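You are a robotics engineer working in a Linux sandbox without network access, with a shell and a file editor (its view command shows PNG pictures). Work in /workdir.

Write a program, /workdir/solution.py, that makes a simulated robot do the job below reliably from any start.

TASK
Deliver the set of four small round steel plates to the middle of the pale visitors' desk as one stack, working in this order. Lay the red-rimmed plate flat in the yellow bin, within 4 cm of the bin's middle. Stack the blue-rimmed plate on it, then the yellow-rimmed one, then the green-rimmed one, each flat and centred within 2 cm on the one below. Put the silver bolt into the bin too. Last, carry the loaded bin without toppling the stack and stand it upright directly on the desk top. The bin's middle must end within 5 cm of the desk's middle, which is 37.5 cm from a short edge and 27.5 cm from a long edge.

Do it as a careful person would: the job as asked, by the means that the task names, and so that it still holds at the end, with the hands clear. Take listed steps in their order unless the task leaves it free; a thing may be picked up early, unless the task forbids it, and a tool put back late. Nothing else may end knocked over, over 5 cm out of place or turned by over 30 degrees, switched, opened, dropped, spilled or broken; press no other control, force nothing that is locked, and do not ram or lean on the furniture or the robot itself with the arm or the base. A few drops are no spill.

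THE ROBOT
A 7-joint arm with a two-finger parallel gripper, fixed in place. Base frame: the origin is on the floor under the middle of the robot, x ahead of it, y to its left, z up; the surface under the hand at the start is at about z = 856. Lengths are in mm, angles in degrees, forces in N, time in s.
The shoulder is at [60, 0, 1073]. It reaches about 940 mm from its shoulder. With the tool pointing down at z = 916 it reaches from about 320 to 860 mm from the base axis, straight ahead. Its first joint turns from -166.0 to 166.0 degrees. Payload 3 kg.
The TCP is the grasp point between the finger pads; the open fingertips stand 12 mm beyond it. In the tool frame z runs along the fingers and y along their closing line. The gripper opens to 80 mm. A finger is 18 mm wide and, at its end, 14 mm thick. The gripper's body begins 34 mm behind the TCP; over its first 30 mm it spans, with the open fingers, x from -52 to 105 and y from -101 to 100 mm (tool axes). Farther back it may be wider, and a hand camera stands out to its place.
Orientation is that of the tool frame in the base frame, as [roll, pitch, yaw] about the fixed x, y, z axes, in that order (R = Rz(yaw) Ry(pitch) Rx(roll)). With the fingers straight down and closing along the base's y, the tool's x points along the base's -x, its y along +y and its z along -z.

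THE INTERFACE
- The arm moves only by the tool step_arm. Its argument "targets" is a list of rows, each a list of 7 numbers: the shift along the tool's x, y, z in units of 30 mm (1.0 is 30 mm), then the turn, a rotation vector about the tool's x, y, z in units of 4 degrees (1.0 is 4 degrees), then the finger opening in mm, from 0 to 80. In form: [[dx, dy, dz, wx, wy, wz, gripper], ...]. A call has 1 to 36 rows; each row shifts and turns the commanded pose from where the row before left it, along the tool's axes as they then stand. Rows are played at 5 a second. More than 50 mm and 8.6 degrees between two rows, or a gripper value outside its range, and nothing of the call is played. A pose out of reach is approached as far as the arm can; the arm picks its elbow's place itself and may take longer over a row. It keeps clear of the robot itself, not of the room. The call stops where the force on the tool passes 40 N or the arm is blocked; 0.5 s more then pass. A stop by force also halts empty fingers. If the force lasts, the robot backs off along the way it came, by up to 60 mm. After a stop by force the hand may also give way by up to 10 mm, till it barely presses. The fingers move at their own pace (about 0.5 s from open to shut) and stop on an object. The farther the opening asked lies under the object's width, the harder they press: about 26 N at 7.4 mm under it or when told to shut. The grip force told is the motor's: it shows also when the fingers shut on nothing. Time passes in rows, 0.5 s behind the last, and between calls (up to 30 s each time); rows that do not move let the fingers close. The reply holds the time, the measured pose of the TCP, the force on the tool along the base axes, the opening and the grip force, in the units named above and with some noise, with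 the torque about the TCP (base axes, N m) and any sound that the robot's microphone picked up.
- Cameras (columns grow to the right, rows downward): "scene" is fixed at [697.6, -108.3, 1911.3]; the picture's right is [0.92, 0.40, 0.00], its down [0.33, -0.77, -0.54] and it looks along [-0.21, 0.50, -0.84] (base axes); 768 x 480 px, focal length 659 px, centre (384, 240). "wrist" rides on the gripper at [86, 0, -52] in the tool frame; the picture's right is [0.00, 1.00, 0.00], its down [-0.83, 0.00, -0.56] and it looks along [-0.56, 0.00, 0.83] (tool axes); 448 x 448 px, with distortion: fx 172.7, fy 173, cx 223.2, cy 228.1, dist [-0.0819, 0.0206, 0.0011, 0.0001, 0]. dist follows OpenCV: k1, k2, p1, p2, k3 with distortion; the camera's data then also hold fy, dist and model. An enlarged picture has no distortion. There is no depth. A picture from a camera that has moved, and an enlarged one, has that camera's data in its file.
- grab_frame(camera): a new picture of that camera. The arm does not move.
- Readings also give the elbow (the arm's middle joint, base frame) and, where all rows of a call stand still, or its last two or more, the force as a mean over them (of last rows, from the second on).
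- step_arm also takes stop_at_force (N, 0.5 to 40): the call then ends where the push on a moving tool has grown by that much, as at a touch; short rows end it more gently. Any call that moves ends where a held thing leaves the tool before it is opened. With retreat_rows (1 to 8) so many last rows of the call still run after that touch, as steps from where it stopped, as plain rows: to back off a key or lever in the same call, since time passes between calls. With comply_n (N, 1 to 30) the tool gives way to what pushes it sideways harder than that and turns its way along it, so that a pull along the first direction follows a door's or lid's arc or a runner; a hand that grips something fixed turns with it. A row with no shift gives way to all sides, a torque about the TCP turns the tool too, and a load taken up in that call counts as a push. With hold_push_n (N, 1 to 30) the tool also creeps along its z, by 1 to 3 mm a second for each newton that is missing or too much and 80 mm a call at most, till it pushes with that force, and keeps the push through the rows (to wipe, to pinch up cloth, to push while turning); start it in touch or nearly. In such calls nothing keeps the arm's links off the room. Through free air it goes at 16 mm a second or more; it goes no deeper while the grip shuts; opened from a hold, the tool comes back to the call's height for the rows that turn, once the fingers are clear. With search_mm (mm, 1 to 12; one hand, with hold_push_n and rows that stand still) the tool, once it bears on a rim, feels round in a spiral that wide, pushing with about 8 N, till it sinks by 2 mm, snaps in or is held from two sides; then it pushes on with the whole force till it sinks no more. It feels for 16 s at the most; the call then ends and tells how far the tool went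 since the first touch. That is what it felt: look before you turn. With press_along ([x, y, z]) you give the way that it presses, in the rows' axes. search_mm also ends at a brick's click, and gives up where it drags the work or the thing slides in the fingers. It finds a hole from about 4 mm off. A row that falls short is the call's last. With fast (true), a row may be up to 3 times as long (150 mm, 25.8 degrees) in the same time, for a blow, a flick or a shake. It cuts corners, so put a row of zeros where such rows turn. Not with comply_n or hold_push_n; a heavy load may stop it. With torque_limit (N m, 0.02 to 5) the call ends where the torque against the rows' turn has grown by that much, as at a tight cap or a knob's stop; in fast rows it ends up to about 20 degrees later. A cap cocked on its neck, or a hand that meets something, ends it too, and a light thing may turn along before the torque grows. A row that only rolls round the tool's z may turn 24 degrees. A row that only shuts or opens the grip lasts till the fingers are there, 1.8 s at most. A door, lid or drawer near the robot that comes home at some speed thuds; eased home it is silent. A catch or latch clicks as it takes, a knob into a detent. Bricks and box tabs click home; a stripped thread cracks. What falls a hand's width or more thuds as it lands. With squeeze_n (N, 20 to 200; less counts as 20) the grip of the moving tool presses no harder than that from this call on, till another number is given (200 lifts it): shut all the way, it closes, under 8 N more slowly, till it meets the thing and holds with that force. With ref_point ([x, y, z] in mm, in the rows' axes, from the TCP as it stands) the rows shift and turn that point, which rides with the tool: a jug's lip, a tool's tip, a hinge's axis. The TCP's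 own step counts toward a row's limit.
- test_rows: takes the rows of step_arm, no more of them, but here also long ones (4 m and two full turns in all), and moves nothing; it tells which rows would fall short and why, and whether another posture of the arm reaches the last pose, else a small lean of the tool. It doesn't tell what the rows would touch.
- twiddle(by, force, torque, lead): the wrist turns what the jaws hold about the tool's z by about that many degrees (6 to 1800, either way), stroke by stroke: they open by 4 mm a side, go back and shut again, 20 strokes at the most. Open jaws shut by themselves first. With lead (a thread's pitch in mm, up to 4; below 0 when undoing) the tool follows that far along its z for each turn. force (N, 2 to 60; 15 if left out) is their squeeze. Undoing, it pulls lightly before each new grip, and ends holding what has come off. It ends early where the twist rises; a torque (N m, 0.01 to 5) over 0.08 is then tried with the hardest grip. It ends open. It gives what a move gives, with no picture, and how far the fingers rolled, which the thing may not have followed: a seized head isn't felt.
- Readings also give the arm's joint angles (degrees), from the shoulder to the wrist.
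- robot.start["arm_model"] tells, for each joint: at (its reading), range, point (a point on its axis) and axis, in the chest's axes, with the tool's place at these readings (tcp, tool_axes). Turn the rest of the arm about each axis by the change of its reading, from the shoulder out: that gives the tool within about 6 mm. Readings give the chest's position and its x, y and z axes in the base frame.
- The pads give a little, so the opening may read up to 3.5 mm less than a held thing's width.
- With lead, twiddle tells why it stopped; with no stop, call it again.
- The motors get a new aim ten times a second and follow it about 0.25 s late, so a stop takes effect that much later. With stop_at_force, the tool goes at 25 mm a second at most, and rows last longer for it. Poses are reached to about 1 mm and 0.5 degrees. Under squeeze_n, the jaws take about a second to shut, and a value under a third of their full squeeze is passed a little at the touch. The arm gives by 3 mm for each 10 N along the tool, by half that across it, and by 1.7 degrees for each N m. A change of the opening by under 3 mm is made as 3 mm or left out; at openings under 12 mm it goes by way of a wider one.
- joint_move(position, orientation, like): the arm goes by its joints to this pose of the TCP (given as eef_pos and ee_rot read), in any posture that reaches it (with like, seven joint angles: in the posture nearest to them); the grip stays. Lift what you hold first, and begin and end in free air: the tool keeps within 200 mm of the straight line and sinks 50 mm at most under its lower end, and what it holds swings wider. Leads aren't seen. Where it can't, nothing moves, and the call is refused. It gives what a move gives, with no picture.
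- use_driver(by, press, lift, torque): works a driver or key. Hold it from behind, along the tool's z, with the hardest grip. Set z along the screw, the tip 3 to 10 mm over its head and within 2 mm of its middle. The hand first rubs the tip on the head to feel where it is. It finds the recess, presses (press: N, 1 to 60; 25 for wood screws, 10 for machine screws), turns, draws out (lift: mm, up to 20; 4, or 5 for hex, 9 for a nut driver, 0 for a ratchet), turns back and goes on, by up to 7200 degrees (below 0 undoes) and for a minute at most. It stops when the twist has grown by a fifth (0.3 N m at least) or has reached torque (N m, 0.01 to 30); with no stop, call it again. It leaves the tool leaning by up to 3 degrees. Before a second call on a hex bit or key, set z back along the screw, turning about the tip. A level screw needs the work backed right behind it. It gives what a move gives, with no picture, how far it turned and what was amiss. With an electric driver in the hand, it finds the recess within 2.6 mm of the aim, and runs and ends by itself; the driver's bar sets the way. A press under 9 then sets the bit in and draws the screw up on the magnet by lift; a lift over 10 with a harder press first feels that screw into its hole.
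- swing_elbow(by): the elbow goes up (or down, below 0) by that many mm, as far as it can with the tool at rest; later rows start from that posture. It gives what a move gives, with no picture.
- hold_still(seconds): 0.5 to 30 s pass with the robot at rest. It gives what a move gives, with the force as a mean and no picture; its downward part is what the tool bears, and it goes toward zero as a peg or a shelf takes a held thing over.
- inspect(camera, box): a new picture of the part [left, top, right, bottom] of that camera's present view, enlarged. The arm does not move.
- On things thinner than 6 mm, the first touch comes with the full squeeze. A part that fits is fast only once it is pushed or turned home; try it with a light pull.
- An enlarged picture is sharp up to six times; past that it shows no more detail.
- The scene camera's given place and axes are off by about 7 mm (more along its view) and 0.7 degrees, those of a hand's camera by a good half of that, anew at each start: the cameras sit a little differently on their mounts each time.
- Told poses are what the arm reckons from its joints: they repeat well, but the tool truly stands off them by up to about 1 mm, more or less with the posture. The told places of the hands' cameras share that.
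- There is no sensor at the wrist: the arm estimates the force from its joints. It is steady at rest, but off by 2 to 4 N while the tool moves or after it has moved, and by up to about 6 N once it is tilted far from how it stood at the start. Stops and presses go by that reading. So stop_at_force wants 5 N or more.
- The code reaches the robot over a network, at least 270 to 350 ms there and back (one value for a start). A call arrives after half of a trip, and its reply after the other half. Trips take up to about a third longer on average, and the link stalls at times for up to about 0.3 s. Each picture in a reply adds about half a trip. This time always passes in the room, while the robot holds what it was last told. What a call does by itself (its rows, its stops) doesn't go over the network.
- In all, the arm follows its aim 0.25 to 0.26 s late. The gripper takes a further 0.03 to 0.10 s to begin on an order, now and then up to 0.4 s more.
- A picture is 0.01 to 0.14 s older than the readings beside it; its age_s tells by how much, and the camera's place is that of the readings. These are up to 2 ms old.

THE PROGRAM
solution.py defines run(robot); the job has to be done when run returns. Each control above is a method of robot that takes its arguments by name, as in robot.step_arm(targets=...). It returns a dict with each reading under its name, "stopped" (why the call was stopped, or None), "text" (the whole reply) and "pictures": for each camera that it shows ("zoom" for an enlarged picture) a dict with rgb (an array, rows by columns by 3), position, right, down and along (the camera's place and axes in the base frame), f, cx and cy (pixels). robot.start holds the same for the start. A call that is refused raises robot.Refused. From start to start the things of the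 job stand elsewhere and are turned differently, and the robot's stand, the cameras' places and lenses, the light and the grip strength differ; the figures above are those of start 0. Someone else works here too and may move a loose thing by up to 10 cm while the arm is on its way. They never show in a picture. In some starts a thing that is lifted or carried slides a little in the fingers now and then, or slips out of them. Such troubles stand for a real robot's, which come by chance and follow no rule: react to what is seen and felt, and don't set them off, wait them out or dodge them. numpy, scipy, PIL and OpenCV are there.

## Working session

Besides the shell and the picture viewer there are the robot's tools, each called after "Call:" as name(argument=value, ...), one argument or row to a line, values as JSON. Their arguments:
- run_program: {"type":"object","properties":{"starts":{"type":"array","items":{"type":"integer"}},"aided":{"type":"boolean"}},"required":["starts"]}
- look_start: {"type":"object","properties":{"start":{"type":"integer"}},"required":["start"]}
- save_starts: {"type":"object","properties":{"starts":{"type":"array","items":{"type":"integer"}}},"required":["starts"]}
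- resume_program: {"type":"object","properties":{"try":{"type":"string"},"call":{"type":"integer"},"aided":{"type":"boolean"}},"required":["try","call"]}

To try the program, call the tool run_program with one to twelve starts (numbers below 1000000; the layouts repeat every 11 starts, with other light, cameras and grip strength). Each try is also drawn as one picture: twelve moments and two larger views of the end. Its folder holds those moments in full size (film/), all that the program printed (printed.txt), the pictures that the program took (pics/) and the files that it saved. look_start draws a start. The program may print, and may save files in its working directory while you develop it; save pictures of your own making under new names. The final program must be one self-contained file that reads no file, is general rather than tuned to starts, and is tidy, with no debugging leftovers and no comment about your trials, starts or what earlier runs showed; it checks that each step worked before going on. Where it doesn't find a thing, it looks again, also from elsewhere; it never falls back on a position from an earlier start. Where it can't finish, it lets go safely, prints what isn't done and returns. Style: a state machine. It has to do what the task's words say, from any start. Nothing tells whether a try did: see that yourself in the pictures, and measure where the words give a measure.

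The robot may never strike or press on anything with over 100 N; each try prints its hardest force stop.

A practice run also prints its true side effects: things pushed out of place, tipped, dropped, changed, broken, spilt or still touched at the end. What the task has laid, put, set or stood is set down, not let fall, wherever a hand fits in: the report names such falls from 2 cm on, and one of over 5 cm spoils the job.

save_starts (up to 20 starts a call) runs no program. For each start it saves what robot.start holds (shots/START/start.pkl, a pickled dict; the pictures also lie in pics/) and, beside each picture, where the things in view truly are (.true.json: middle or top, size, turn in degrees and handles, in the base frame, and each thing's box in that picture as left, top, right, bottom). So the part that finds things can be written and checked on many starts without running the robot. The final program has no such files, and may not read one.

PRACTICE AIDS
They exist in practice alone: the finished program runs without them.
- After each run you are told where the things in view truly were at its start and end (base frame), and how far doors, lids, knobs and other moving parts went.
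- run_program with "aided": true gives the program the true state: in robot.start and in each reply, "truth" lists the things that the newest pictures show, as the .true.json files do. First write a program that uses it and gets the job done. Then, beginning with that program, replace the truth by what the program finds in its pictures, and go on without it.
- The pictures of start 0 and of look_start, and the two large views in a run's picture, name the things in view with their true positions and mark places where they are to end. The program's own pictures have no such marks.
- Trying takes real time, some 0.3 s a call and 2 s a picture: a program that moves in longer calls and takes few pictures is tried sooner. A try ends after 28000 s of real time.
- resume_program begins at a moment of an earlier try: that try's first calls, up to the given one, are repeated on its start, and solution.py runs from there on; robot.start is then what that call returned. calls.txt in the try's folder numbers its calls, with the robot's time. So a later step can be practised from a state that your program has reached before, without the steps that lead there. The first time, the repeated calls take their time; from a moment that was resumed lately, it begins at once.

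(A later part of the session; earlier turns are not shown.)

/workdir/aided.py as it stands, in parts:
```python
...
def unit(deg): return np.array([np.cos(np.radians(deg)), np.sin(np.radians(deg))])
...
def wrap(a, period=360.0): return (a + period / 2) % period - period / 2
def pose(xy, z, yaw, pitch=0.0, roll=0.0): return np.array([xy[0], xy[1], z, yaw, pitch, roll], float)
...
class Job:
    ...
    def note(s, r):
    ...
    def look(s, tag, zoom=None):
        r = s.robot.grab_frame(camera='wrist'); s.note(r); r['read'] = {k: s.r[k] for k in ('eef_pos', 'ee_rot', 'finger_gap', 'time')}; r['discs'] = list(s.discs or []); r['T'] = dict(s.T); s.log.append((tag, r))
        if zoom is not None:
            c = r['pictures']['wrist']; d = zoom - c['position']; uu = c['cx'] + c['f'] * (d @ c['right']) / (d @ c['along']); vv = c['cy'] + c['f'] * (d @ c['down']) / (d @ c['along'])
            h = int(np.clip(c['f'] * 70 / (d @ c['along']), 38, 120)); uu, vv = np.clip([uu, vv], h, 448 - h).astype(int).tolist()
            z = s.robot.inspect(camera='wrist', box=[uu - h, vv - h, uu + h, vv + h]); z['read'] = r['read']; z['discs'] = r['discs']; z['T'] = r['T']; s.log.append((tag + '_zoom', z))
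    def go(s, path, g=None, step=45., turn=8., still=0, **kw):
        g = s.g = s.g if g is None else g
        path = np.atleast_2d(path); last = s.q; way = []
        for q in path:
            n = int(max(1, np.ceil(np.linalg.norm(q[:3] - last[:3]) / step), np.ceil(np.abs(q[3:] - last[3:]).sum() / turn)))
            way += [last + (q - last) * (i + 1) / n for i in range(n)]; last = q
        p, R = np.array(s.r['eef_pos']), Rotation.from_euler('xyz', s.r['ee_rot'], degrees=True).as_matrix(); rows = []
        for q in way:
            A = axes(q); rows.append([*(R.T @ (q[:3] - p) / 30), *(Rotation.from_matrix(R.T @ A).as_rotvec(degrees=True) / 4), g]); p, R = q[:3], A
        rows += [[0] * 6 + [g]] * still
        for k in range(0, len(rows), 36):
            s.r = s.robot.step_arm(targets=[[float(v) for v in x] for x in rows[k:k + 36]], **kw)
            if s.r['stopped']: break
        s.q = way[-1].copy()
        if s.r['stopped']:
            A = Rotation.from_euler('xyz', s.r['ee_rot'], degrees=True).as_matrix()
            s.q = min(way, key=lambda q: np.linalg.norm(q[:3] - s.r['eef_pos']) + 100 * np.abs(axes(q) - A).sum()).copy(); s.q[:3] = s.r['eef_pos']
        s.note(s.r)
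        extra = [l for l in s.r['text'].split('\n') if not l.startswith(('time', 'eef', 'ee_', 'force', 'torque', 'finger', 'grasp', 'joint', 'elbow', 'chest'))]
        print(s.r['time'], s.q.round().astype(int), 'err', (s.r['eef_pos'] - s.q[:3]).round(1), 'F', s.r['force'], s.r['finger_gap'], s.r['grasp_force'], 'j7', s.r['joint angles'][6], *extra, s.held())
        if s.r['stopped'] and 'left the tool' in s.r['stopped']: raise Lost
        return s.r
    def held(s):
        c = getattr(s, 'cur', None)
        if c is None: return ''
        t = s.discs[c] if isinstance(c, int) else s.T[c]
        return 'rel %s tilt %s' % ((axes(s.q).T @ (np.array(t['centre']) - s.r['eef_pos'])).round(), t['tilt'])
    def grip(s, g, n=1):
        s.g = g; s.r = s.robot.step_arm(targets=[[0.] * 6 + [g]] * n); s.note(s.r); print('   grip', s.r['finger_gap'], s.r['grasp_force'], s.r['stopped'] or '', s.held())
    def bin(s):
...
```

View /tmp/t.png

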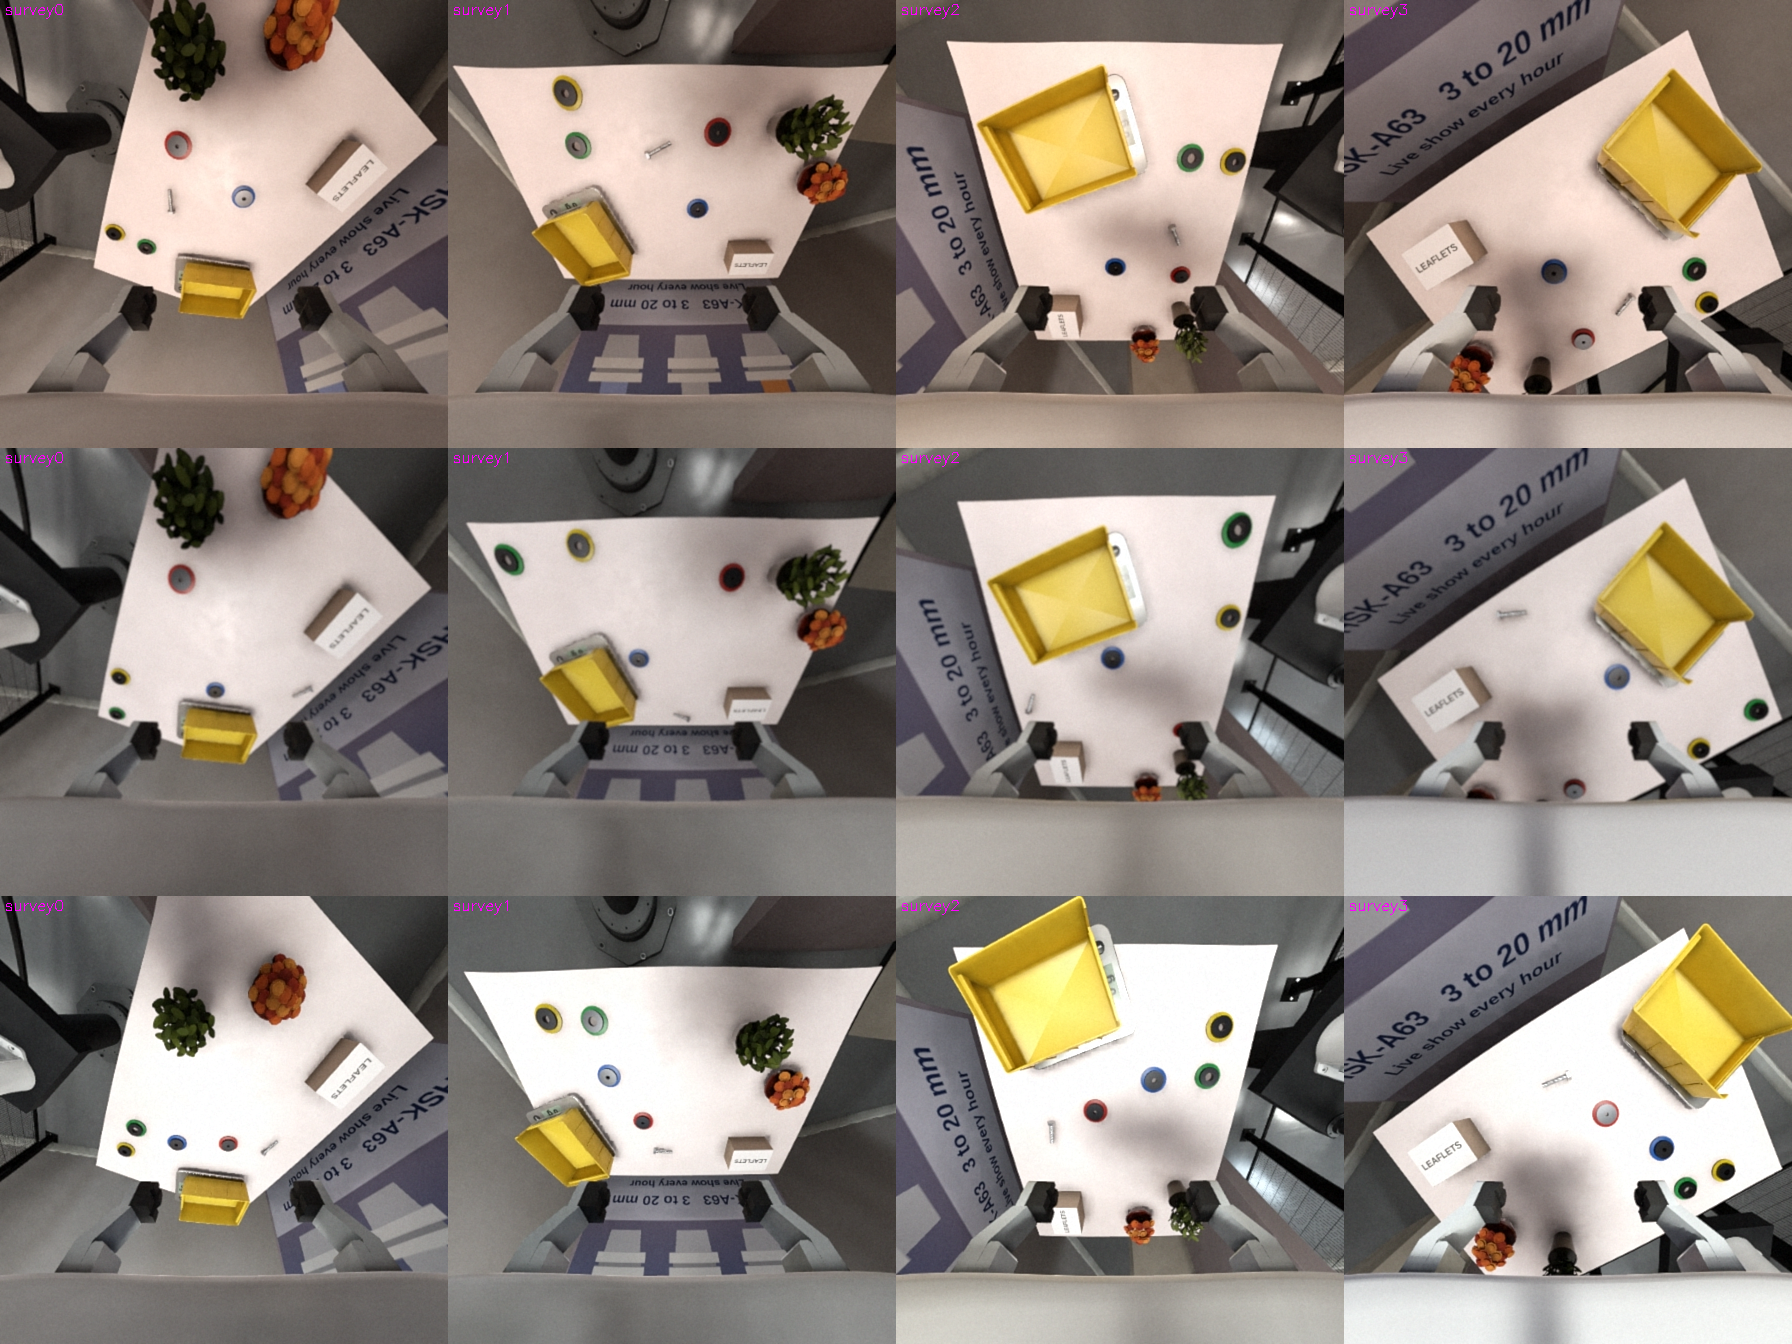

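```bash
cd /workdir; cut -c1-230 runs/008_start2/printed.txt | head -120
```

```text
1.9 [ 390  552 1176  146    0    0] err [ 1.   0.2 -0.6] F [0.2, 0.4, 0.2] 80.0 0.0 j7 91.6 
5.0 [ 402  436 1196  206    0    0] err [-0.8 -0.9  0.4] F [0.3, 2.1, 0.1] 80.0 0.1 j7 26.1 
9.0 [ 558  367 1156  296   10    0] err [-0.9  0.3  0.7] F [0.5, 1.0, -1.1] 80.0 0.1 j7 -76.6 
12.5 [ 564  515 1116  356   25    0] err [ 1.7 -0.4  0.5] F [-0.6, 1.1, -0.6] 80.0 0.1 j7 -116.5 
  chose [584. 437. 876. 130.   0.   0.] room 36.5
14.2 [ 564  515 1116  356   25    0] err [-0.5 -0.3  0.2] F [0.1, 1.2, -0.6] 80.0 0.0 j7 -116.7 
21.7 [ 584  437 1046  130    0    0] err [ 0.9  0.4 -0.9] F [1.4, 0.2, 0.9] 80.0 0.0 j7 79.6 
24.4 [584 437 936 130   0   0] err [-0.5  0.   0.1] F [0.4, 0.8, 1.6] 60.0 0.1 j7 77.4 
26.3 [584 437 890 130   0   0] err [-0.1  0.   0. ] F [0.9, 0.8, 0.9] 60.0 0.0 j7 75.6 
27.6 [584 437 876 130   0   0] err [ 0.2 -0.1  0.3] F [-0.1, -0.5, 1.9] 60.0 0.0 j7 75.0 
   grip 36.6 24.3  rel [ 0. -0. 15.] tilt 0
34.9 [696 281 968 135   0   0] err [-1.1  0.4  0.5] F [0.5, 0.5, -0.1] 36.6 25.1 j7 56.7 rel [ 1.  0. 14.] tilt 1
37.4 [696 281 906 135   0   0] err [ 1.  -0.4  0.1] F [0.2, 0.6, 0.1] 36.6 25.3 j7 55.0 rel [ 0. -0. 15.] tilt 0
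38.9 [696 281 900 135   0   0] err [-0.6  0.  -0.1] F [0.8, -0.9, 1.1] 36.6 25.1 j7 54.5 heard: click rel [ 1.  0. 14.] tilt 0
   grip 47.5 0.0  rel [ 1.  0. 14.] tilt 0
41.9 [696 281 970 135   0   0] err [ 0.3 -0.2 -0.9] F [0.8, 0.2, -0.1] 47.5 0.1 j7 56.5 
46.4 [ 671  233 1046  225    0    0] err [-0.7  0.1  1.2] F [0.0, 0.4, -0.1] 79.6 0.1 j7 -29.2 
  chose [501. 321. 876. 130.   0.   0.] room 42.0
48.6 [ 671  233 1056  225    0    0] err [ 0.2 -0.5 -1.1] F [-0.7, 0.0, -0.1] 79.6 0.0 j7 -29.7 
52.1 [ 501  321 1046  130    0    0] err [-0.1  0.9  0.7] F [1.2, -0.5, 1.6] 79.6 0.0 j7 86.2 
54.8 [501 321 936 130   0   0] err [0.1 0.4 0.6] F [-1.5, 2.2, 0.0] 59.5 0.0 j7 81.2 
56.6 [501 321 890 130   0   0] err [-0.1 -0.3 -0.2] F [-1.1, 0.5, 1.7] 59.5 0.0 j7 77.5 
57.9 [501 321 876 130   0   0] err [ 0.3  0.2 -0.2] F [-0.4, -0.4, 1.0] 59.5 0.1 j7 77.2 
   grip 38.9 24.7  rel [ 0. -0. 14.] tilt 1
65.8 [695 282 968 135   0   0] err [-0.4 -0.3 -0.3] F [-0.9, -0.1, -0.1] 38.9 25.2 j7 59.7 rel [-1. -0. 14.] tilt 0
68.0 [695 282 918 135   0   0] err [ 0.6 -0.2 -0.4] F [0.6, 0.0, -1.7] 38.5 24.5 j7 59.1 rel [-0.  0. 14.] tilt 0
69.5 [695 282 912 135   0   0] err [-0.6  0.2  0.7] F [-0.9, -1.5, 0.4] 38.5 24.2 j7 58.3 rel [-1.  0. 14.] tilt 0
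   grip 48.6 0.1  rel [ 0. -0. 16.] tilt 0
72.3 [695 282 976 135   0   0] err [-0.3  0.   0.4] F [0.2, 1.0, -0.9] 48.6 0.0 j7 60.4 
76.7 [ 670  233 1046  225    0    0] err [ 0.2 -0.7 -0.9] F [-0.6, 1.3, 0.3] 79.6 0.0 j7 -27.6 
  chose [436. 175. 876. 130.   0.   0.] room 52.1
78.9 [ 670  233 1056  225    0    0] err [0.  0.5 0.3] F [0.2, -0.7, -0.2] 79.6 0.0 j7 -26.4 
82.4 [ 436  175 1046  130    0    0] err [-0.3 -0.5  0.9] F [0.3, 2.3, 0.4] 79.6 0.0 j7 78.8 
85.1 [436 175 936 130   0   0] err [-0.5 -0.6 -0.4] F [0.5, 1.2, 0.9] 59.5 0.0 j7 77.1 
87.0 [436 175 890 130   0   0] err [0.5 0.8 0.6] F [-1.0, -0.1, 0.0] 59.5 0.0 j7 75.7 
88.2 [436 175 876 130   0   0] err [-0.2 -0.5 -0.3] F [0.4, -0.3, 1.0] 59.5 0.1 j7 74.9 
   grip 38.5 25.0  rel [-1. -0. 14.] tilt 0
94.0 [495 200 918 131   0   0] err [0. 0. 0.] F [0.0, 0.9, -0.1] 0.0 20.0 j7 73.1 stopped in row 6: the held thing left the tool; the commanded pose is now the measured one rel [ 13. -40.  56.] tilt 0
LOST
97.7 [495 200 978 131   0   0] err [-0.6 -0.3  0.2] F [0.4, 1.7, 0.4] 80.0 0.0 j7 74.4 rel [ 13. -39. 117.] tilt 0
  LOST now {'name': 'stop disc', 'centre': [456.0, 184.0, 862.0], 'size': [54.0, 54.0, 12.0], 'yaw': -37.0, 'tilt': 0, 'foot_top_z': [856.0, 868.0]} [{'name': 'stop disc', 'centre': [695.0, 282.0, 884.0], 'size': [54.0, 54.0, 12.0
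  chose [456. 184. 876. 130.   0.   0.] room 48.8
99.8 [ 495  200 1056  131    0    0] err [ 0.4 -0.1 -0.5] F [0.8, 0.9, 0.1] 80.0 0.1 j7 75.5 
101.1 [ 456  184 1046  130    0    0] err [-0.4  0.3  0.2] F [-0.3, 0.1, 0.9] 80.0 0.1 j7 76.7 
103.7 [456 184 936 130   0   0] err [1.  0.5 0. ] F [0.2, 0.8, 0.4] 60.0 0.0 j7 76.3 
105.5 [456 184 890 130   0   0] err [ 0.  -0.4 -0.5] F [1.3, 0.2, 0.3] 60.0 0.0 j7 75.2 
106.8 [456 184 876 130   0   0] err [-0.1 -0.6  0.3] F [0.6, 1.3, 0.7] 60.0 0.0 j7 74.0 
   grip 38.2 24.9  rel [-1. -0. 14.] tilt 0
112.5 [500 202 922 131   0   0] err [0. 0. 0.] F [0.3, 0.6, 0.4] 0.0 19.6 j7 73.3 stopped in row 5: the held thing left the tool; the commanded pose is now the measured one rel [ 14. -37.  61.] tilt 0
LOST
116.4 [500 202 982 131   0   0] err [-0.1  0.  -0.1] F [0.8, 1.9, 0.2] 80.0 0.0 j7 74.2 rel [ 13. -37. 120.] tilt 0
  LOST now {'name': 'stop disc', 'centre': [463.0, 188.0, 862.0], 'size': [54.0, 54.0, 12.0], 'yaw': -31.0, 'tilt': 0, 'foot_top_z': [856.0, 868.0]} [{'name': 'stop disc', 'centre': [695.0, 282.0, 884.0], 'size': [54.0, 54.0, 12.0
  chose [463. 188. 876. 130.   0.   0.] room 43.6
118.5 [ 500  202 1056  131    0    0] err [-0.5 -0.1  0.5] F [-0.5, 1.6, 0.2] 80.0 0.1 j7 74.9 
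119.7 [ 463  188 1046  130    0    0] err [ 0.1  0.1 -0.9] F [0.2, 0.4, 0.1] 80.0 0.0 j7 76.5 
122.3 [463 188 936 130   0   0] err [0.1 0.2 0.7] F [1.4, 0.4, -0.3] 60.0 0.0 j7 75.3 
124.3 [463 188 890 130   0   0] err [-0.1 -0.1  0.2] F [1.0, 0.0, 0.7] 60.0 0.1 j7 75.3 
125.6 [463 188 876 130   0   0] err [ 0.  -0.1 -0.4] F [0.2, 0.8, 0.3] 60.0 0.1 j7 74.5 
   grip 36.4 25.1  rel [ 0. -0. 14.] tilt 0
134.0 [694 282 956 135   0   0] err [ 0.7  1.5 -1.2] F [-0.5, 0.5, -0.3] 36.4 24.7 j7 66.5 rel [-1. -0. 14.] tilt 0
135.8 [694 282 928 135   0   0] err [-0.7 -0.6  1. ] F [1.6, 1.5, -0.4] 36.4 25.0 j7 66.5 rel [-0. -0. 14.] tilt 0
137.3 [694 282 922 135   0   0] err [-0.5  0.1 -0.2] F [0.8, -0.4, 0.8] 36.4 25.4 j7 66.7 rel [ 0. -0. 14.] tilt 0
   grip 47.5 0.0  rel [ 0. -0. 14.] tilt 0
140.1 [694 282 980 135   0   0] err [ 0.  -0.5 -0.6] F [-0.6, 0.7, -0.1] 47.5 0.0 j7 66.6 
144.6 [ 670  233 1046  225    0    0] err [-0.5  0.6  0.1] F [1.1, 0.0, -0.7] 79.5 0.0 j7 -22.6 
  chose [402. 262. 876. 130.   0.   0.] room 54.0
146.8 [ 670  233 1056  225    0    0] err [ 0.4 -0.2  0.3] F [-0.5, 1.2, 0.1] 79.5 0.1 j7 -22.7 
150.3 [ 402  262 1046  130    0    0] err [-0.3  0.4  1.1] F [1.6, 1.4, -0.1] 79.5 0.1 j7 83.1 
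152.9 [402 262 936 130   0   0] err [-0.2 -0.3 -0.3] F [-0.2, 0.7, 1.7] 59.5 0.1 j7 85.1 
154.7 [402 262 890 130   0   0] err [ 0.2 -0.6  0.6] F [1.3, -0.1, 1.3] 59.5 0.1 j7 86.4 
156.0 [402 262 876 130   0   0] err [ 0.   0.3 -0.3] F [0.9, 0.8, 1.2] 59.5 0.1 j7 89.4 
   grip 38.1 24.3  rel [-0. -0. 14.] tilt 0
162.1 [487 268 930 132   0   0] err [0. 0. 0.] F [0.5, 0.5, 0.5] 0.0 19.7 j7 81.9 stopped in row 7: the held thing left the tool; the commanded pose is now the measured one rel [ 15. -20.  68.] tilt 0
LOST
165.8 [487 268 990 132   0   0] err [-0.3 -0.3 -0.2] F [0.7, 0.7, -0.7] 80.0 0.1 j7 80.2 rel [ 15. -19. 127.] tilt 0
  LOST now {'name': 'stop disc', 'centre': [462.0, 266.0, 862.0], 'size': [54.0, 54.0, 12.0], 'yaw': 13.0, 'tilt': 0, 'foot_top_z': [856.0, 868.0]} [{'name': 'stop disc', 'centre': [695.0, 282.0, 884.0], 'size': [54.0, 54.0, 12.0]
  chose [462. 266. 876. 130.   0.   0.] room 54.0
168.0 [ 487  268 1056  132    0    0] err [-0.1 -0.6  0.1] F [-0.1, -0.5, -0.2] 80.0 0.0 j7 79.1 
169.2 [ 462  266 1046  130    0    0] err [0.2 0.7 0.3] F [0.4, 0.2, 0.3] 80.0 0.0 j7 81.4 
171.8 [462 266 936 130   0   0] err [ 0.1  0.8 -0.3] F [0.8, 0.8, 0.7] 60.0 0.0 j7 83.6 
173.8 [462 266 890 130   0   0] err [-0.3 -0.4  0.3] F [0.7, 0.0, 0.0] 60.0 0.0 j7 85.5 
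175.2 [462 266 876 130   0   0] err [ 0.2  0.8 -0.3] F [-1.1, 1.7, 0.4] 60.0 0.1 j7 87.6 
   grip 36.4 25.0  rel [-1. -1. 14.] tilt 0
183.4 [693 282 968 135   0   0] err [ 0.5 -0.2  0.3] F [0.8, 0.7, 1.0] 36.4 24.8 j7 72.7 rel [-0.  0. 14.] tilt 1
185.3 [693 282 940 135   0   0] err [-0.7  0.1 -0.7] F [-0.5, 0.4, 0.5] 36.4 24.6 j7 72.5 rel [-1.  0. 14.] tilt 1
186.8 [693 282 934 135   0   0] err [ 0.5 -0.4  0.6] F [-0.1, 0.9, -0.1] 36.4 24.5 j7 73.1 rel [-1. -0. 14.] tilt 0
   grip 47.5 0.0  rel [-1. -0. 15.] tilt 0
189.5 [693 282 986 135   0   0] err [-0.3  0.2 -0.3] F [0.4, 0.5, -0.5] 47.5 0.0 j7 72.0 
194.0 [ 670  232 1046  225    0    0] err [-0.2 -0.1  0.5] F [1.3, 1.2, 0.3] 79.5 0.1 j7 -18.8 
  chose [656. 532. 872. 286. -15.   0.] room 26.8
196.4 [ 670  232 1056  225    0    0] err [ 0.5  0.  -0.6] F [0.0, 1.3, 0.1] 79.5 0.1 j7 -18.6 
199.4 [ 649  525 1042  286  -15    0] err [-0.8 -0.   1.9] F [-1.7, 0.2, 1.5] 79.5 0.0 j7 -60.0 
202.4 [656 532 932 286 -15   0] err [-0.5  0.4 -1. ] F [0.3, 0.6, 1.4] 49.5 0.0 j7 -60.9 
204.8 [656 532 886 286 -15   0] err [ 0.7 -0.1  1.9] F [-0.2, 0.6, 2.4] 49.5 0.0 j7 -61.5 
206.1 [656 532 872 286 -15   0] err [-0.5 -0.2 -1. ] F [-1.2, 0.6, 3.3] 49.5 0.0 j7 -61.5 
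   grip 8.7 25.3  rel [ 4. -1.  5.] tilt 1
211.2 [528 542 892 286 -15   0] err [ 1.2  0.  -0.7] F [0.3, 0.8, 1.7] 8.8 24.8 j7 -51.5 rel [5. 0. 6.] tilt 1
212.3 [528 542 878 286 -15   0] err [-0.4 -0.1  0.7] F [0.2, -0.7, 1.5] 8.8 25.4 j7 -51.4 rel [ 4. -0.  5.] tilt 1
213.8 [528 542 872 286 -15   0] err [-0.5  0.  -0.4] F [-0.3, 0.6, 1.2] 8.8 25.0 j7 -51.3 rel [ 5. -0.  5.] tilt 1
   grip 29.8 0.0  rel [ 5. -0.  5.] tilt 0
216.5 [528 542 932 286 -15   0] err [ 0.1  0.3 -0.4] F [-2.2, -0.3, 1.4] 29.8 0.1 j7 -51.1 
  chose [529. 539. 870. 285.   0.   0.] room 47.5
219.1 [ 528  542 1056  286  -15    0] err [-0.4 -0.1 -0.2] F [-0.2, -0.3, 2.2] 29.8 0.0 j7 -51.9 
220.6 [ 529  539 1040  285    0    0] err [0.6 0.  1.1] F [1.4, 1.3, -0.1] 80.0 0.1 j7 -44.6 
223.3 [529 539 930 285   0   0] err [-0.8 -0.1 -0.6] F [-0.5, 1.5, 0.1] 49.9 0.1 j7 -42.8 
225.9 [529 539 884 285   0   0] err [-0.1 -0.2 -0.7] F [0.0, 1.3, 0.9] 49.9 0.1 j7 -42.0 
227.2 [529 539 870 285   0   0] err [0.4 0.4 1. ] F [-0.1, 1.6, 1.2] 49.9 0.1 j7 -41.2 
   grip 8.5 25.0  rel [ 0. -1.  5.] tilt 0
  bolt place 2.0734328749785162 (-56, 30, 0)
240.3 [705 224 963 315   0   0] err [ 0.2  0.1 -1. ] F [-0.6, 0.8, 0.9] 8.7 25.3 j7 -102.5 rel [-0. -1.  7.] tilt 4
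242.7 [705 224 901 315   0   0] err [-0.4 -0.3  0.2] F [0.4, 1.1, 0.7] 8.7 25.0 j7 -100.8 rel [ 0. -1.  6.] tilt 4
244.2 [705 224 895 315   0   0] err [ 0.4 -0.1  0.5] F [0.2, 0.4, 0.4] 8.7 25.3 j7 -99.9 rel [-1. -1.  6.] tilt 4
   grip 15.8 0.1  rel [ 0. -0.  8.] tilt 0
247.6 [705 224 995 315   0   0] err [ 0.2  0.3 -0.5] F [0.2, 0.2, 0.7] 15.8 0.0 j7 -102.9 
249.8 [ 705  224 1056  315    0    0] err [-0.1  0.4 -0.3] F [-0.9, 1.3, -0.6] 15.8 0.0 j7 -104.0 
253.2 [ 670  232 1046  225    0    0] err [ 0.7 -0.3  0.6] F [-1.1, 1.3, 1.9] 79.8 0.0 j7 -17.5 
  room 4.357730031277637
255.8 [659 324 996 225   0   0] err [-0.3  0.3 -0.5] F [-0.4, 1.5, 0.3] 20.4 0.0 j7 -7.8 
257.6 [659 324 956 225   0   0] err [ 0.1 -0.6  0.2] F [-0.4, 0.9, 1.4] 20.4 0.0 j7 -6.5 
259.2 [659 324 926 225   0   0] err [-0.3  0.3 -0.4] F [-0.3, 1.1, 0.3] 20.4 0.1 j7 -5.6 
```

```bash
cd /workdir; cut -c1-230 runs/008_start0/printed.txt | head -80; cat exp_head.py
```

```text
2.5 [ 426  587 1176  146    0    0] err [-0.3  0.   0.8] F [1.0, -0.1, 0.5] 80.0 0.1 j7 91.9 
6.3 [ 438  471 1196  206    0    0] err [-0.1  0.7 -0.9] F [0.2, 0.9, 0.4] 80.0 0.1 j7 25.8 
10.3 [ 594  402 1156  296   10    0] err [ 0.4 -0.7  0.7] F [0.0, 1.3, 1.2] 80.0 0.1 j7 -74.6 
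13.7 [ 600  550 1116  356   25    0] err [ 0.2  0.6 -0.9] F [0.7, -1.8, -0.2] 80.0 0.1 j7 -115.4 
  chose [349. 530. 876. 300.   0.   0.] room 14.8
15.3 [ 600  550 1116  356   25    0] err [0.3 0.4 0.2] F [0.4, -2.6, -0.3] 80.0 0.0 j7 -115.3 
18.6 [ 349  530 1046  300    0    0] err [-1.1 -1.1 -0.2] F [0.2, 0.4, 1.0] 80.0 0.0 j7 -56.3 
21.4 [349 530 936 300   0   0] err [ 0.8 -0.2  0. ] F [0.2, 1.8, 2.2] 60.2 0.1 j7 -54.7 
23.2 [349 530 890 300   0   0] err [-0.2  0.5  0.4] F [1.4, 0.1, 1.4] 60.2 0.1 j7 -53.4 
24.4 [349 530 876 300   0   0] err [-0.3  0.  -0.3] F [1.0, 0.0, 1.7] 60.2 0.0 j7 -53.6 
   grip 39.4 25.8  rel [ 0. -0. 14.] tilt 0
30.7 [419 496 908 265   0   0] err [0. 0. 0.] F [0.8, 1.9, 0.6] 0.0 19.4 j7 -29.4 stopped in row 7: the held thing left the tool; the commanded pose is now the measured one rel [-12.  29.  46.] tilt 0
LOST
34.3 [419 496 968 265   0   0] err [-0.2 -0.4  0.2] F [0.1, 0.6, 0.8] 80.0 0.1 j7 -28.6 rel [-12.  29. 106.] tilt 0
  LOST now {'name': 'stop disc', 'centre': [391.0, 510.0, 862.0], 'size': [54.0, 54.0, 12.0], 'yaw': -173.0, 'tilt': 0, 'foot_top_z': [856.0, 868.0]} [{'name': 'stop disc', 'centre': [391.0, 510.0, 862.0], 'size': [54.0, 54.0, 12.
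  chose [391. 510. 876. 160.   0.   0.] room 15.6
36.4 [ 419  496 1056  265    0    0] err [ 0.2  0.  -0.4] F [0.5, 0.1, -0.3] 80.0 0.0 j7 -29.9 
40.2 [ 391  510 1046  160    0    0] err [0.4 0.1 0.8] F [-0.4, 0.3, 1.0] 80.0 0.0 j7 77.4 
42.8 [391 510 936 160   0   0] err [-0.5  0.5 -0.6] F [0.8, 0.9, 1.1] 60.2 0.0 j7 76.7 
44.6 [391 510 890 160   0   0] err [0.8 0.1 0.2] F [1.0, 0.7, 1.1] 60.2 0.0 j7 77.1 
45.8 [391 510 876 160   0   0] err [-0.3  0.1 -0.5] F [0.4, 0.5, 2.0] 60.2 0.2 j7 77.1 
   grip 36.5 26.2  rel [-1.  0. 14.] tilt 0
55.2 [681 366 968 135   0   0] err [-0.4 -0.7  0.1] F [0.2, 0.8, 0.8] 36.5 26.2 j7 72.1 rel [-0. -0. 14.] tilt 1
57.5 [681 366 906 135   0   0] err [ 0.3 -0.3 -1.1] F [1.2, 1.3, 0.7] 36.5 25.9 j7 72.1 rel [-1. -0. 13.] tilt 0
59.0 [681 366 900 135   0   0] err [ 0.3 -0.2 -0.1] F [0.0, 0.8, 0.7] 36.5 26.2 j7 71.7 rel [-0.  0. 14.] tilt 0
   grip 47.4 0.1  rel [-0.  0. 15.] tilt 0
61.7 [681 366 970 135   0   0] err [-0.7  0.   0.3] F [0.6, 0.5, -0.5] 47.4 0.0 j7 72.6 
66.0 [ 656  318 1046  225    0    0] err [-0.1  0.6 -0.5] F [1.0, 0.4, 0.0] 79.4 0.0 j7 -16.2 
  chose [515. 582. 876. 140.   0.   0.] room 36.2
68.2 [ 656  318 1056  225    0    0] err [ 0.6 -1.1  0.5] F [0.9, 0.2, -0.8] 79.4 0.2 j7 -15.3 
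71.5 [ 515  582 1046  140    0    0] err [-0.9  0.6  0.4] F [0.1, 0.7, 1.3] 79.4 0.1 j7 91.2 
74.2 [515 582 936 140   0   0] err [-0.1 -0.4 -0.2] F [-0.9, 1.8, 0.5] 59.5 0.0 j7 91.0 
76.0 [515 582 890 140   0   0] err [-0.2  0.   0.7] F [0.4, 0.7, 0.2] 59.5 0.0 j7 91.3 
77.3 [515 582 876 140   0   0] err [-0.5 -0.1 -0.9] F [-0.5, 1.4, 0.8] 59.5 0.1 j7 90.9 
   grip 38.7 25.9  rel [-0.  1. 13.] tilt 0
85.6 [682 366 968 135   0   0] err [ 0.7 -0.1  0.1] F [-0.3, 1.2, 0.0] 38.1 24.2 j7 73.2 rel [-0.  0. 13.] tilt 0
87.9 [682 366 918 135   0   0] err [-0.2 -0.1  0.2] F [0.2, -0.2, 0.2] 38.1 24.4 j7 72.6 rel [-0.  0. 14.] tilt 0
89.3 [682 366 912 135   0   0] err [ 0.2 -0.1 -1.2] F [1.7, -0.2, 0.9] 38.1 24.0 j7 73.4 rel [-1. -0. 13.] tilt 0
   grip 48.3 0.1  rel [-0. -1. 14.] tilt 0
92.3 [682 366 976 135   0   0] err [-0.4 -0.2  0.2] F [-0.8, 0.7, -2.1] 48.3 0.1 j7 73.4 
96.6 [ 656  318 1046  225    0    0] err [ 0.1 -0.5  0.2] F [1.0, 2.1, -0.1] 80.0 0.0 j7 -15.3 
  chose [413. 246. 876. 130.   0.   0.] room 19.0
98.8 [ 656  318 1056  225    0    0] err [0.1 0.6 0.4] F [-0.7, 0.0, -0.5] 80.0 0.1 j7 -15.4 
102.3 [ 413  246 1046  130    0    0] err [-0.1 -0.7  0.1] F [0.4, 0.0, 3.1] 80.0 0.0 j7 83.2 
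104.8 [413 246 936 130   0   0] err [ 0.4  0.9 -0.3] F [0.3, 2.1, 2.0] 60.2 0.2 j7 83.7 
106.6 [413 246 890 130   0   0] err [-0.5  0.2 -0.6] F [0.5, -0.7, 2.6] 60.2 0.1 j7 84.2 
107.9 [413 246 876 130   0   0] err [0.6 0.  0.1] F [0.2, 1.3, 1.6] 60.2 0.0 j7 85.3 
   grip 39.0 26.1  rel [ 0. -0. 14.] tilt 0
114.1 [498 283 928 132   0   0] err [0. 0. 0.] F [0.1, -0.9, 0.7] 0.0 0.1 j7 82.5 stopped in row 8: the held thing left the tool; the commanded pose is now the measured one rel [ 12. -36.  59.] tilt 18
LOST
117.7 [498 283 988 132   0   0] err [-0.2  0.   0.4] F [0.4, -0.9, -1.1] 80.0 0.1 j7 81.5 rel [ 12. -36. 120.] tilt 18
  LOST now {'name': 'stop disc', 'centre': [463.0, 269.0, 869.0], 'size': [54.0, 54.0, 12.0], 'yaw': -3.0, 'tilt': 18, 'foot_top_z': [853.0, 886.0]} [{'name': 'stop disc', 'centre': [682.0, 366.0, 884.0], 'size': [54.0, 54.0, 12.0
import numpy as np, pickle
from scipy.spatial.transform import Rotation as Ro

def rot(r): return Ro.from_euler('xyz', r['ee_rot'], degrees=True).as_matrix()
def down(yaw, pitch=0): return Ro.from_euler('xyz', [180,0,yaw], degrees=True).as_matrix() @ Ro.from_euler('y', pitch, degrees=True).as_matrix()
u = np.array([.7071, -.7071]); v = np.array([.7071, .7071])

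def run(robot):
    st = {'r': robot.start, 'p': np.array(robot.start['eef_pos']), 'R': rot(robot.start)}
    log = []
    def keep(name, r):
        log.append((name, r)); return r
    def near(r, name, p):
        c = [t for t in r['truth'] if t['name'] == name]
        if not c: return None
        t = min(c, key=lambda t: np.linalg.norm(np.array(t['centre'])[:len(p)] - p))
        return (t['centre'], t.get('tilt', t.get('now')), t.get('yaw'))
    def move(p, R, g=80, step=40, still=0, **kw):
        p = np.array(p, float); p0 = st['p']; R0 = st['R']
        rv = Ro.from_matrix(R0.T @ R).as_rotvec(degrees=True)
        n = int(max(1, np.ceil(np.linalg.norm(p - p0) / step), np.ceil(np.linalg.norm(rv) / kw.pop('turn', 8))))
        rows = []
        for i in range(n):
            Ri = R0 @ Ro.from_rotvec(rv * i / n, degrees=True).as_matrix()
            rows.append([*(Ri.T @ (p - p0) / n / 30), *(rv / n / 4), g])
        rows += [[0]*6+[g]]*still
        for k in range(0, len(rows), 36):
            r = robot.step_arm(targets=[[float(v) for v in x] for x in rows[k:k+36]], **kw)
            if r['stopped']: break
        st['r'] = r; st['p'] = p; st['R'] = R
        e = Ro.from_matrix(rot(r) @ R.T).as_rotvec(degrees=True)
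        print(r['time'], 'to', p.round(1), 'err', (np.array(r['eef_pos']) - p).round(1), e.round(1), 'F', r['force'], r['torque'], 'gap', r['finger_gap'], r['grasp_force'], (r['stopped'] or '')[:60], r.get('sound', ''))
        if 'truth' in r: print('      disc', near(r, 'stop disc', p), 'bin', near(r, 'worn end mill bin', p), 'tare', near(r, 'bench scale tare button', p))
        if r['stopped']:
            st['p'] = np.array(r['eef_pos']); st['R'] = rot(r)
        return r
    try:
        body(robot, st, keep, move)
    finally:
        pickle.dump(log, open('log.pkl', 'wb'))
```

```bash
cd /workdir; python3 - <<'E'
src=open('aided.py').read()
src=src[:src.index('def run(robot):')]
src=src.replace("        print(s.r['time'], s.q.round()","        if 0: print(s.r['time'], s.q.round()").replace("s.note(s.r); print('   grip'","s.note(s.r); 0 and print('   grip'")
open('aided_lib.py','w').write(src)
open('solution.py','w').write(src+'''
def run(robot):
    j = Job(robot); j.look('a')
    t = j.T['visitor counter']; j.C = np.array(t['top'][:2]); j.a = unit(t['yaw'] + 180); j.b = unit(t['yaw'] + 90)
    k = min(range(4), key=lambda k: np.linalg.norm(np.array(j.discs[k]['centre'][:2]) - j.C)); j.cur = k
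    spots = [j.C - 60 * j.b - 30 * j.a, j.C - 20 * j.b + 110 * j.a]
    for n, (d, z) in enumerate([(d, z) for _ in range(3) for z in (876, 874.5) for d in (0, 22.5, 12, 7)]):
        P = np.array(j.discs[k]['centre']); y0 = j.discs[k]['yaw']
        yaw = 180 + wrap(y0 + 22.5 + d - 180, 45)
        q = pose(P, z, yaw)
        j.go(q + [0, 0, 60, 0, 0, 0], 60); j.look('n'); P = np.array(j.discs[k]['centre']); q = pose(P, z, yaw)
        j.go(q + [0, 0, 14, 0, 0, 0], step=25); j.go(q, step=7); j.grip(0); g0 = j.r['finger_gap']
        S = max(spots, key=lambda s: np.linalg.norm(s - P[:2]))
        res = 'ok'
        try:
            j.go([q + [0, 0, 20, 0, 0, 0], pose(S, z + 40, yaw), pose(S, z + 8, yaw)], step=15); g1 = j.r['finger_gap']; h = j.held()
            j.go(pose(S, z + .5, yaw), step=3); j.grip(50)
        except Lost:
            res = 'LOST ' + j.r['stopped'][:18]; g1 = h = None
        j.go(j.q + [0, 0, 50, 0, 0, 0], 60); j.look('m')
        print(d, z, g0, g1, j.r['grasp_force'], res, h)
        if j.discs[k]['tilt'] > 5: break
''')
E
```

```text
(no output)
```

Call:
run_program(
  starts=[2,0],
  aided=true,
)

```text
start 2: the program ran to its end; ended at 358 s after 239 calls; force stops 1, the hardest at 40 N; side effects: none; picture: runs/009_start2/film.png
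truly, at the start (base frame, mm): stop disc middle [584.0, 437.0, 862.0], turned -76.0 degrees; mill bin top [723.0, 285.0, 879.0], turned -45.0 degrees; stop disc middle [501.0, 321.0, 862.0], turned -58.0 degrees; stop disc middle [436.0, 175.0, 862.0], turned -40.0 degrees; stop disc middle [402.0, 262.0, 862.0], turned 9.0 degrees; bolt middle [657.0, 529.0, 865.0], turned 106.0 degrees; worn end mill bin middle [724.0, 286.0, 910.0], turned -45.0 degrees; visitor counter top [501.0, 484.0, 856.0], turned -64.0 degrees; potted plant middle [296.0, 548.0, 933.0], turned -45.0 degrees; bowl of dried flowers middle [340.0, 685.0, 911.0], turned -45.0 degrees
truly, at the end (base frame, mm): stop disc middle [460.0, 430.0, 862.0], turned -43.0 degrees; mill bin top [723.0, 285.0, 879.0], turned -45.0 degrees; stop disc middle [501.0, 321.0, 862.0], turned -58.0 degrees; stop disc middle [436.0, 175.0, 862.0], turned -40.0 degrees; stop disc middle [402.0, 262.0, 862.0], turned 9.0 degrees; bolt middle [657.0, 529.0, 865.0], turned 106.0 degrees; worn end mill bin middle [724.0, 286.0, 910.0], turned -45.0 degrees; visitor counter top [501.0, 484.0, 856.0], turned -64.0 degrees; bowl of dried flowers middle [340.0, 685.0, 911.0], turned -45.0 degrees; bench scale middle [710.0, 273.0, 865.0], turned -45.0 degrees; leaflet box middle [540.0, 745.0, 886.0], turned -64.0 degrees
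truly, parts that move: bench scale tare button slides from 0 (shut) to 2 (open) mm: 0.2 at the start, 0.2 to 0.2 on the way, 0.2 at the end
0 876 36.4 None 0.1 LOST stopped in row 19: None
  MOVED potted plant [294.0, 546.0, 933.0] [283.0, 544.0, 933.0] -43.0 tcp [433. 574. 890. 194.   0.   0.]
22.5 876 39.3 39.3 0.1 ok rel [-0. -0. 14.] tilt 1
12 876 38.5 37.9 0.0 ok rel [-1. -0. 14.] tilt 1
7 876 36.4 36.4 0.0 ok rel [ 0. -0. 15.] tilt 0
0 874.5 36.8 36.8 0.2 ok rel [ 1. -0. 13.] tilt 1
22.5 874.5 39.1 39.3 0.0 ok rel [ 0.  0. 13.] tilt 0
12 874.5 38.5 38.5 0.0 ok rel [ 0.  0. 13.] tilt 0
7 874.5 36.8 36.8 0.1 ok rel [-0.  0. 13.] tilt 0
0 876 36.4 36.4 0.1 ok rel [-0. -0. 15.] tilt 1
22.5 876 39.3 39.3 0.0 ok rel [ 0.  0. 14.] tilt 1
12 876 38.5 38.5 0.1 ok rel [-0. -0. 13.] tilt 1
7 876 37.8 36.4 0.1 ok rel [-1.  0. 14.] tilt 1
0 874.5 36.8 36.8 0.0 ok rel [-1.  0. 13.] tilt 1
22.5 874.5 39.4 39.4 0.1 ok rel [ 0. -1. 13.] tilt 1
12 874.5 38.9 38.9 0.0 ok rel [ 0. -1. 12.] tilt 0
7 874.5 38.1 38.1 0.1 ok rel [-0.  0. 12.] tilt 1
0 876 36.4 36.4 0.1 ok rel [-0.  0. 13.] tilt 0
22.5 876 39.3 39.3 0.0 ok rel [-0. -0. 14.] tilt 1
12 876 38.5 38.1 0.0 ok rel [-0.  0. 15.] tilt 1
7 876 37.6 37.6 0.1 ok rel [-1. -0. 13.] tilt 0
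0 874.5 36.6 36.6 0.1 ok rel [-2. -0. 13.] tilt 1
22.5 874.5 39.4 39.4 0.2 ok rel [ 0.  0. 12.] tilt 0
12 874.5 38.7 38.7 0.1 ok rel [ 0. -0. 12.] tilt 1
7 874.5 37.6 37.6 0.1 ok rel [ 0. -0. 13.] tilt 0

start 0: the program ran to its end; ended at 334 s after 233 calls; force stops 0; side effects: none; picture: runs/009_start0/film.png
truly, at the start (base frame, mm): stop disc middle [349.0, 530.0, 862.0], turned -151.0 degrees; mill bin top [709.0, 371.0, 879.0], turned -45.0 degrees; stop disc middle [515.0, 582.0, 862.0], turned -4.0 degrees; stop disc middle [413.0, 246.0, 862.0], turned -5.0 degrees; stop disc middle [496.0, 282.0, 862.0], turned 147.0 degrees; bolt middle [431.0, 438.0, 865.0], turned 142.0 degrees; worn end mill bin middle [709.0, 371.0, 910.0], turned -45.0 degrees; visitor counter top [537.0, 519.0, 856.0], turned -64.0 degrees; potted plant middle [282.0, 633.0, 933.0], turned -45.0 degrees; bowl of dried flowers middle [325.0, 771.0, 911.0], turned -45.0 degrees
truly, at the end (base frame, mm): stop disc middle [349.0, 530.0, 862.0], turned -151.0 degrees; mill bin top [709.0, 371.0, 879.0], turned -45.0 degrees; stop disc middle [496.0, 466.0, 862.0], turned 26.0 degrees; stop disc middle [413.0, 246.0, 862.0], turned -5.0 degrees; stop disc middle [496.0, 282.0, 862.0], turned 147.0 degrees; bolt middle [431.0, 438.0, 865.0], turned 142.0 degrees; worn end mill bin middle [709.0, 371.0, 910.0], turned -45.0 degrees; visitor counter top [537.0, 519.0, 856.0], turned -64.0 degrees; bench scale middle [696.0, 358.0, 865.0], turned -45.0 degrees; potted plant middle [282.0, 633.0, 933.0], turned -45.0 degrees; bench scale tare button middle [674.0, 258.0, 875.0], slid to 0.2 (shut 0.0, open 2.0); leaflet box middle [575.0, 780.0, 886.0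], turned -64.0 degrees; bowl of dried flowers middle [325.0, 771.0, 911.0], turned -45.0 degrees
truly, parts that move: bench scale tare button slides from 0 (shut) to 2 (open) mm: 0.2 at the start, 0.2 to 0.2 on the way, 0.2 at the end
0 876 36.5 36.5 0.0 ok rel [-1.  0. 14.] tilt 0
22.5 876 39.4 39.4 0.1 ok rel [ 0.  0. 14.] tilt 0
12 876 38.7 38.7 0.1 ok rel [-1. -0. 14.] tilt 0
7 876 37.8 37.8 0.1 ok rel [ 0. -0. 14.] tilt 0
0 874.5 36.5 36.5 0.1 ok rel [ 0.  0. 12.] tilt 0
22.5 874.5 39.4 39.4 0.0 ok rel [-1. -0. 12.] tilt 0
12 874.5 38.4 None 0.1 LOST stopped in row 15: None
7 874.5 36.5 None 0.0 LOST stopped in row 8:  None
0 876 36.5 36.5 0.1 ok rel [ 1.  0. 15.] tilt 0
22.5 876 39.4 None 0.2 LOST stopped in row 7:  None
12 876 38.7 38.7 0.0 ok rel [ 0. -0. 14.] tilt 0
7 876 37.8 37.8 0.0 ok rel [-0. -0. 14.] tilt 0
0 874.5 36.5 36.5 0.2 ok rel [-1.  0. 12.] tilt 1
22.5 874.5 39.4 39.4 0.0 ok rel [ 1.  0. 12.] tilt 0
12 874.5 38.4 38.4 0.1 ok rel [-0.  0. 12.] tilt 0
7 874.5 36.5 36.5 0.1 ok rel [-0.  0. 13.] tilt 1
0 876 36.5 36.5 0.0 ok rel [-0. -0. 16.] tilt 1
22.5 876 39.4 39.4 0.0 ok rel [ 0. -0. 14.] tilt 0
12 876 38.7 38.7 0.1 ok rel [-1. -0. 14.] tilt 0
7 876 37.8 37.8 0.0 ok rel [ 0.  0. 14.] tilt 0
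0 874.5 36.8 36.8 0.1 ok rel [-0.  0. 12.] tilt 0
22.5 874.5 39.4 None 0.1 LOST stopped in row 8:  None
12 874.5 38.7 38.7 0.0 ok rel [-0.  0. 12.] tilt 0
7 874.5 37.8 36.5 0.1 ok rel [ 0. -0. 13.] tilt 1
```

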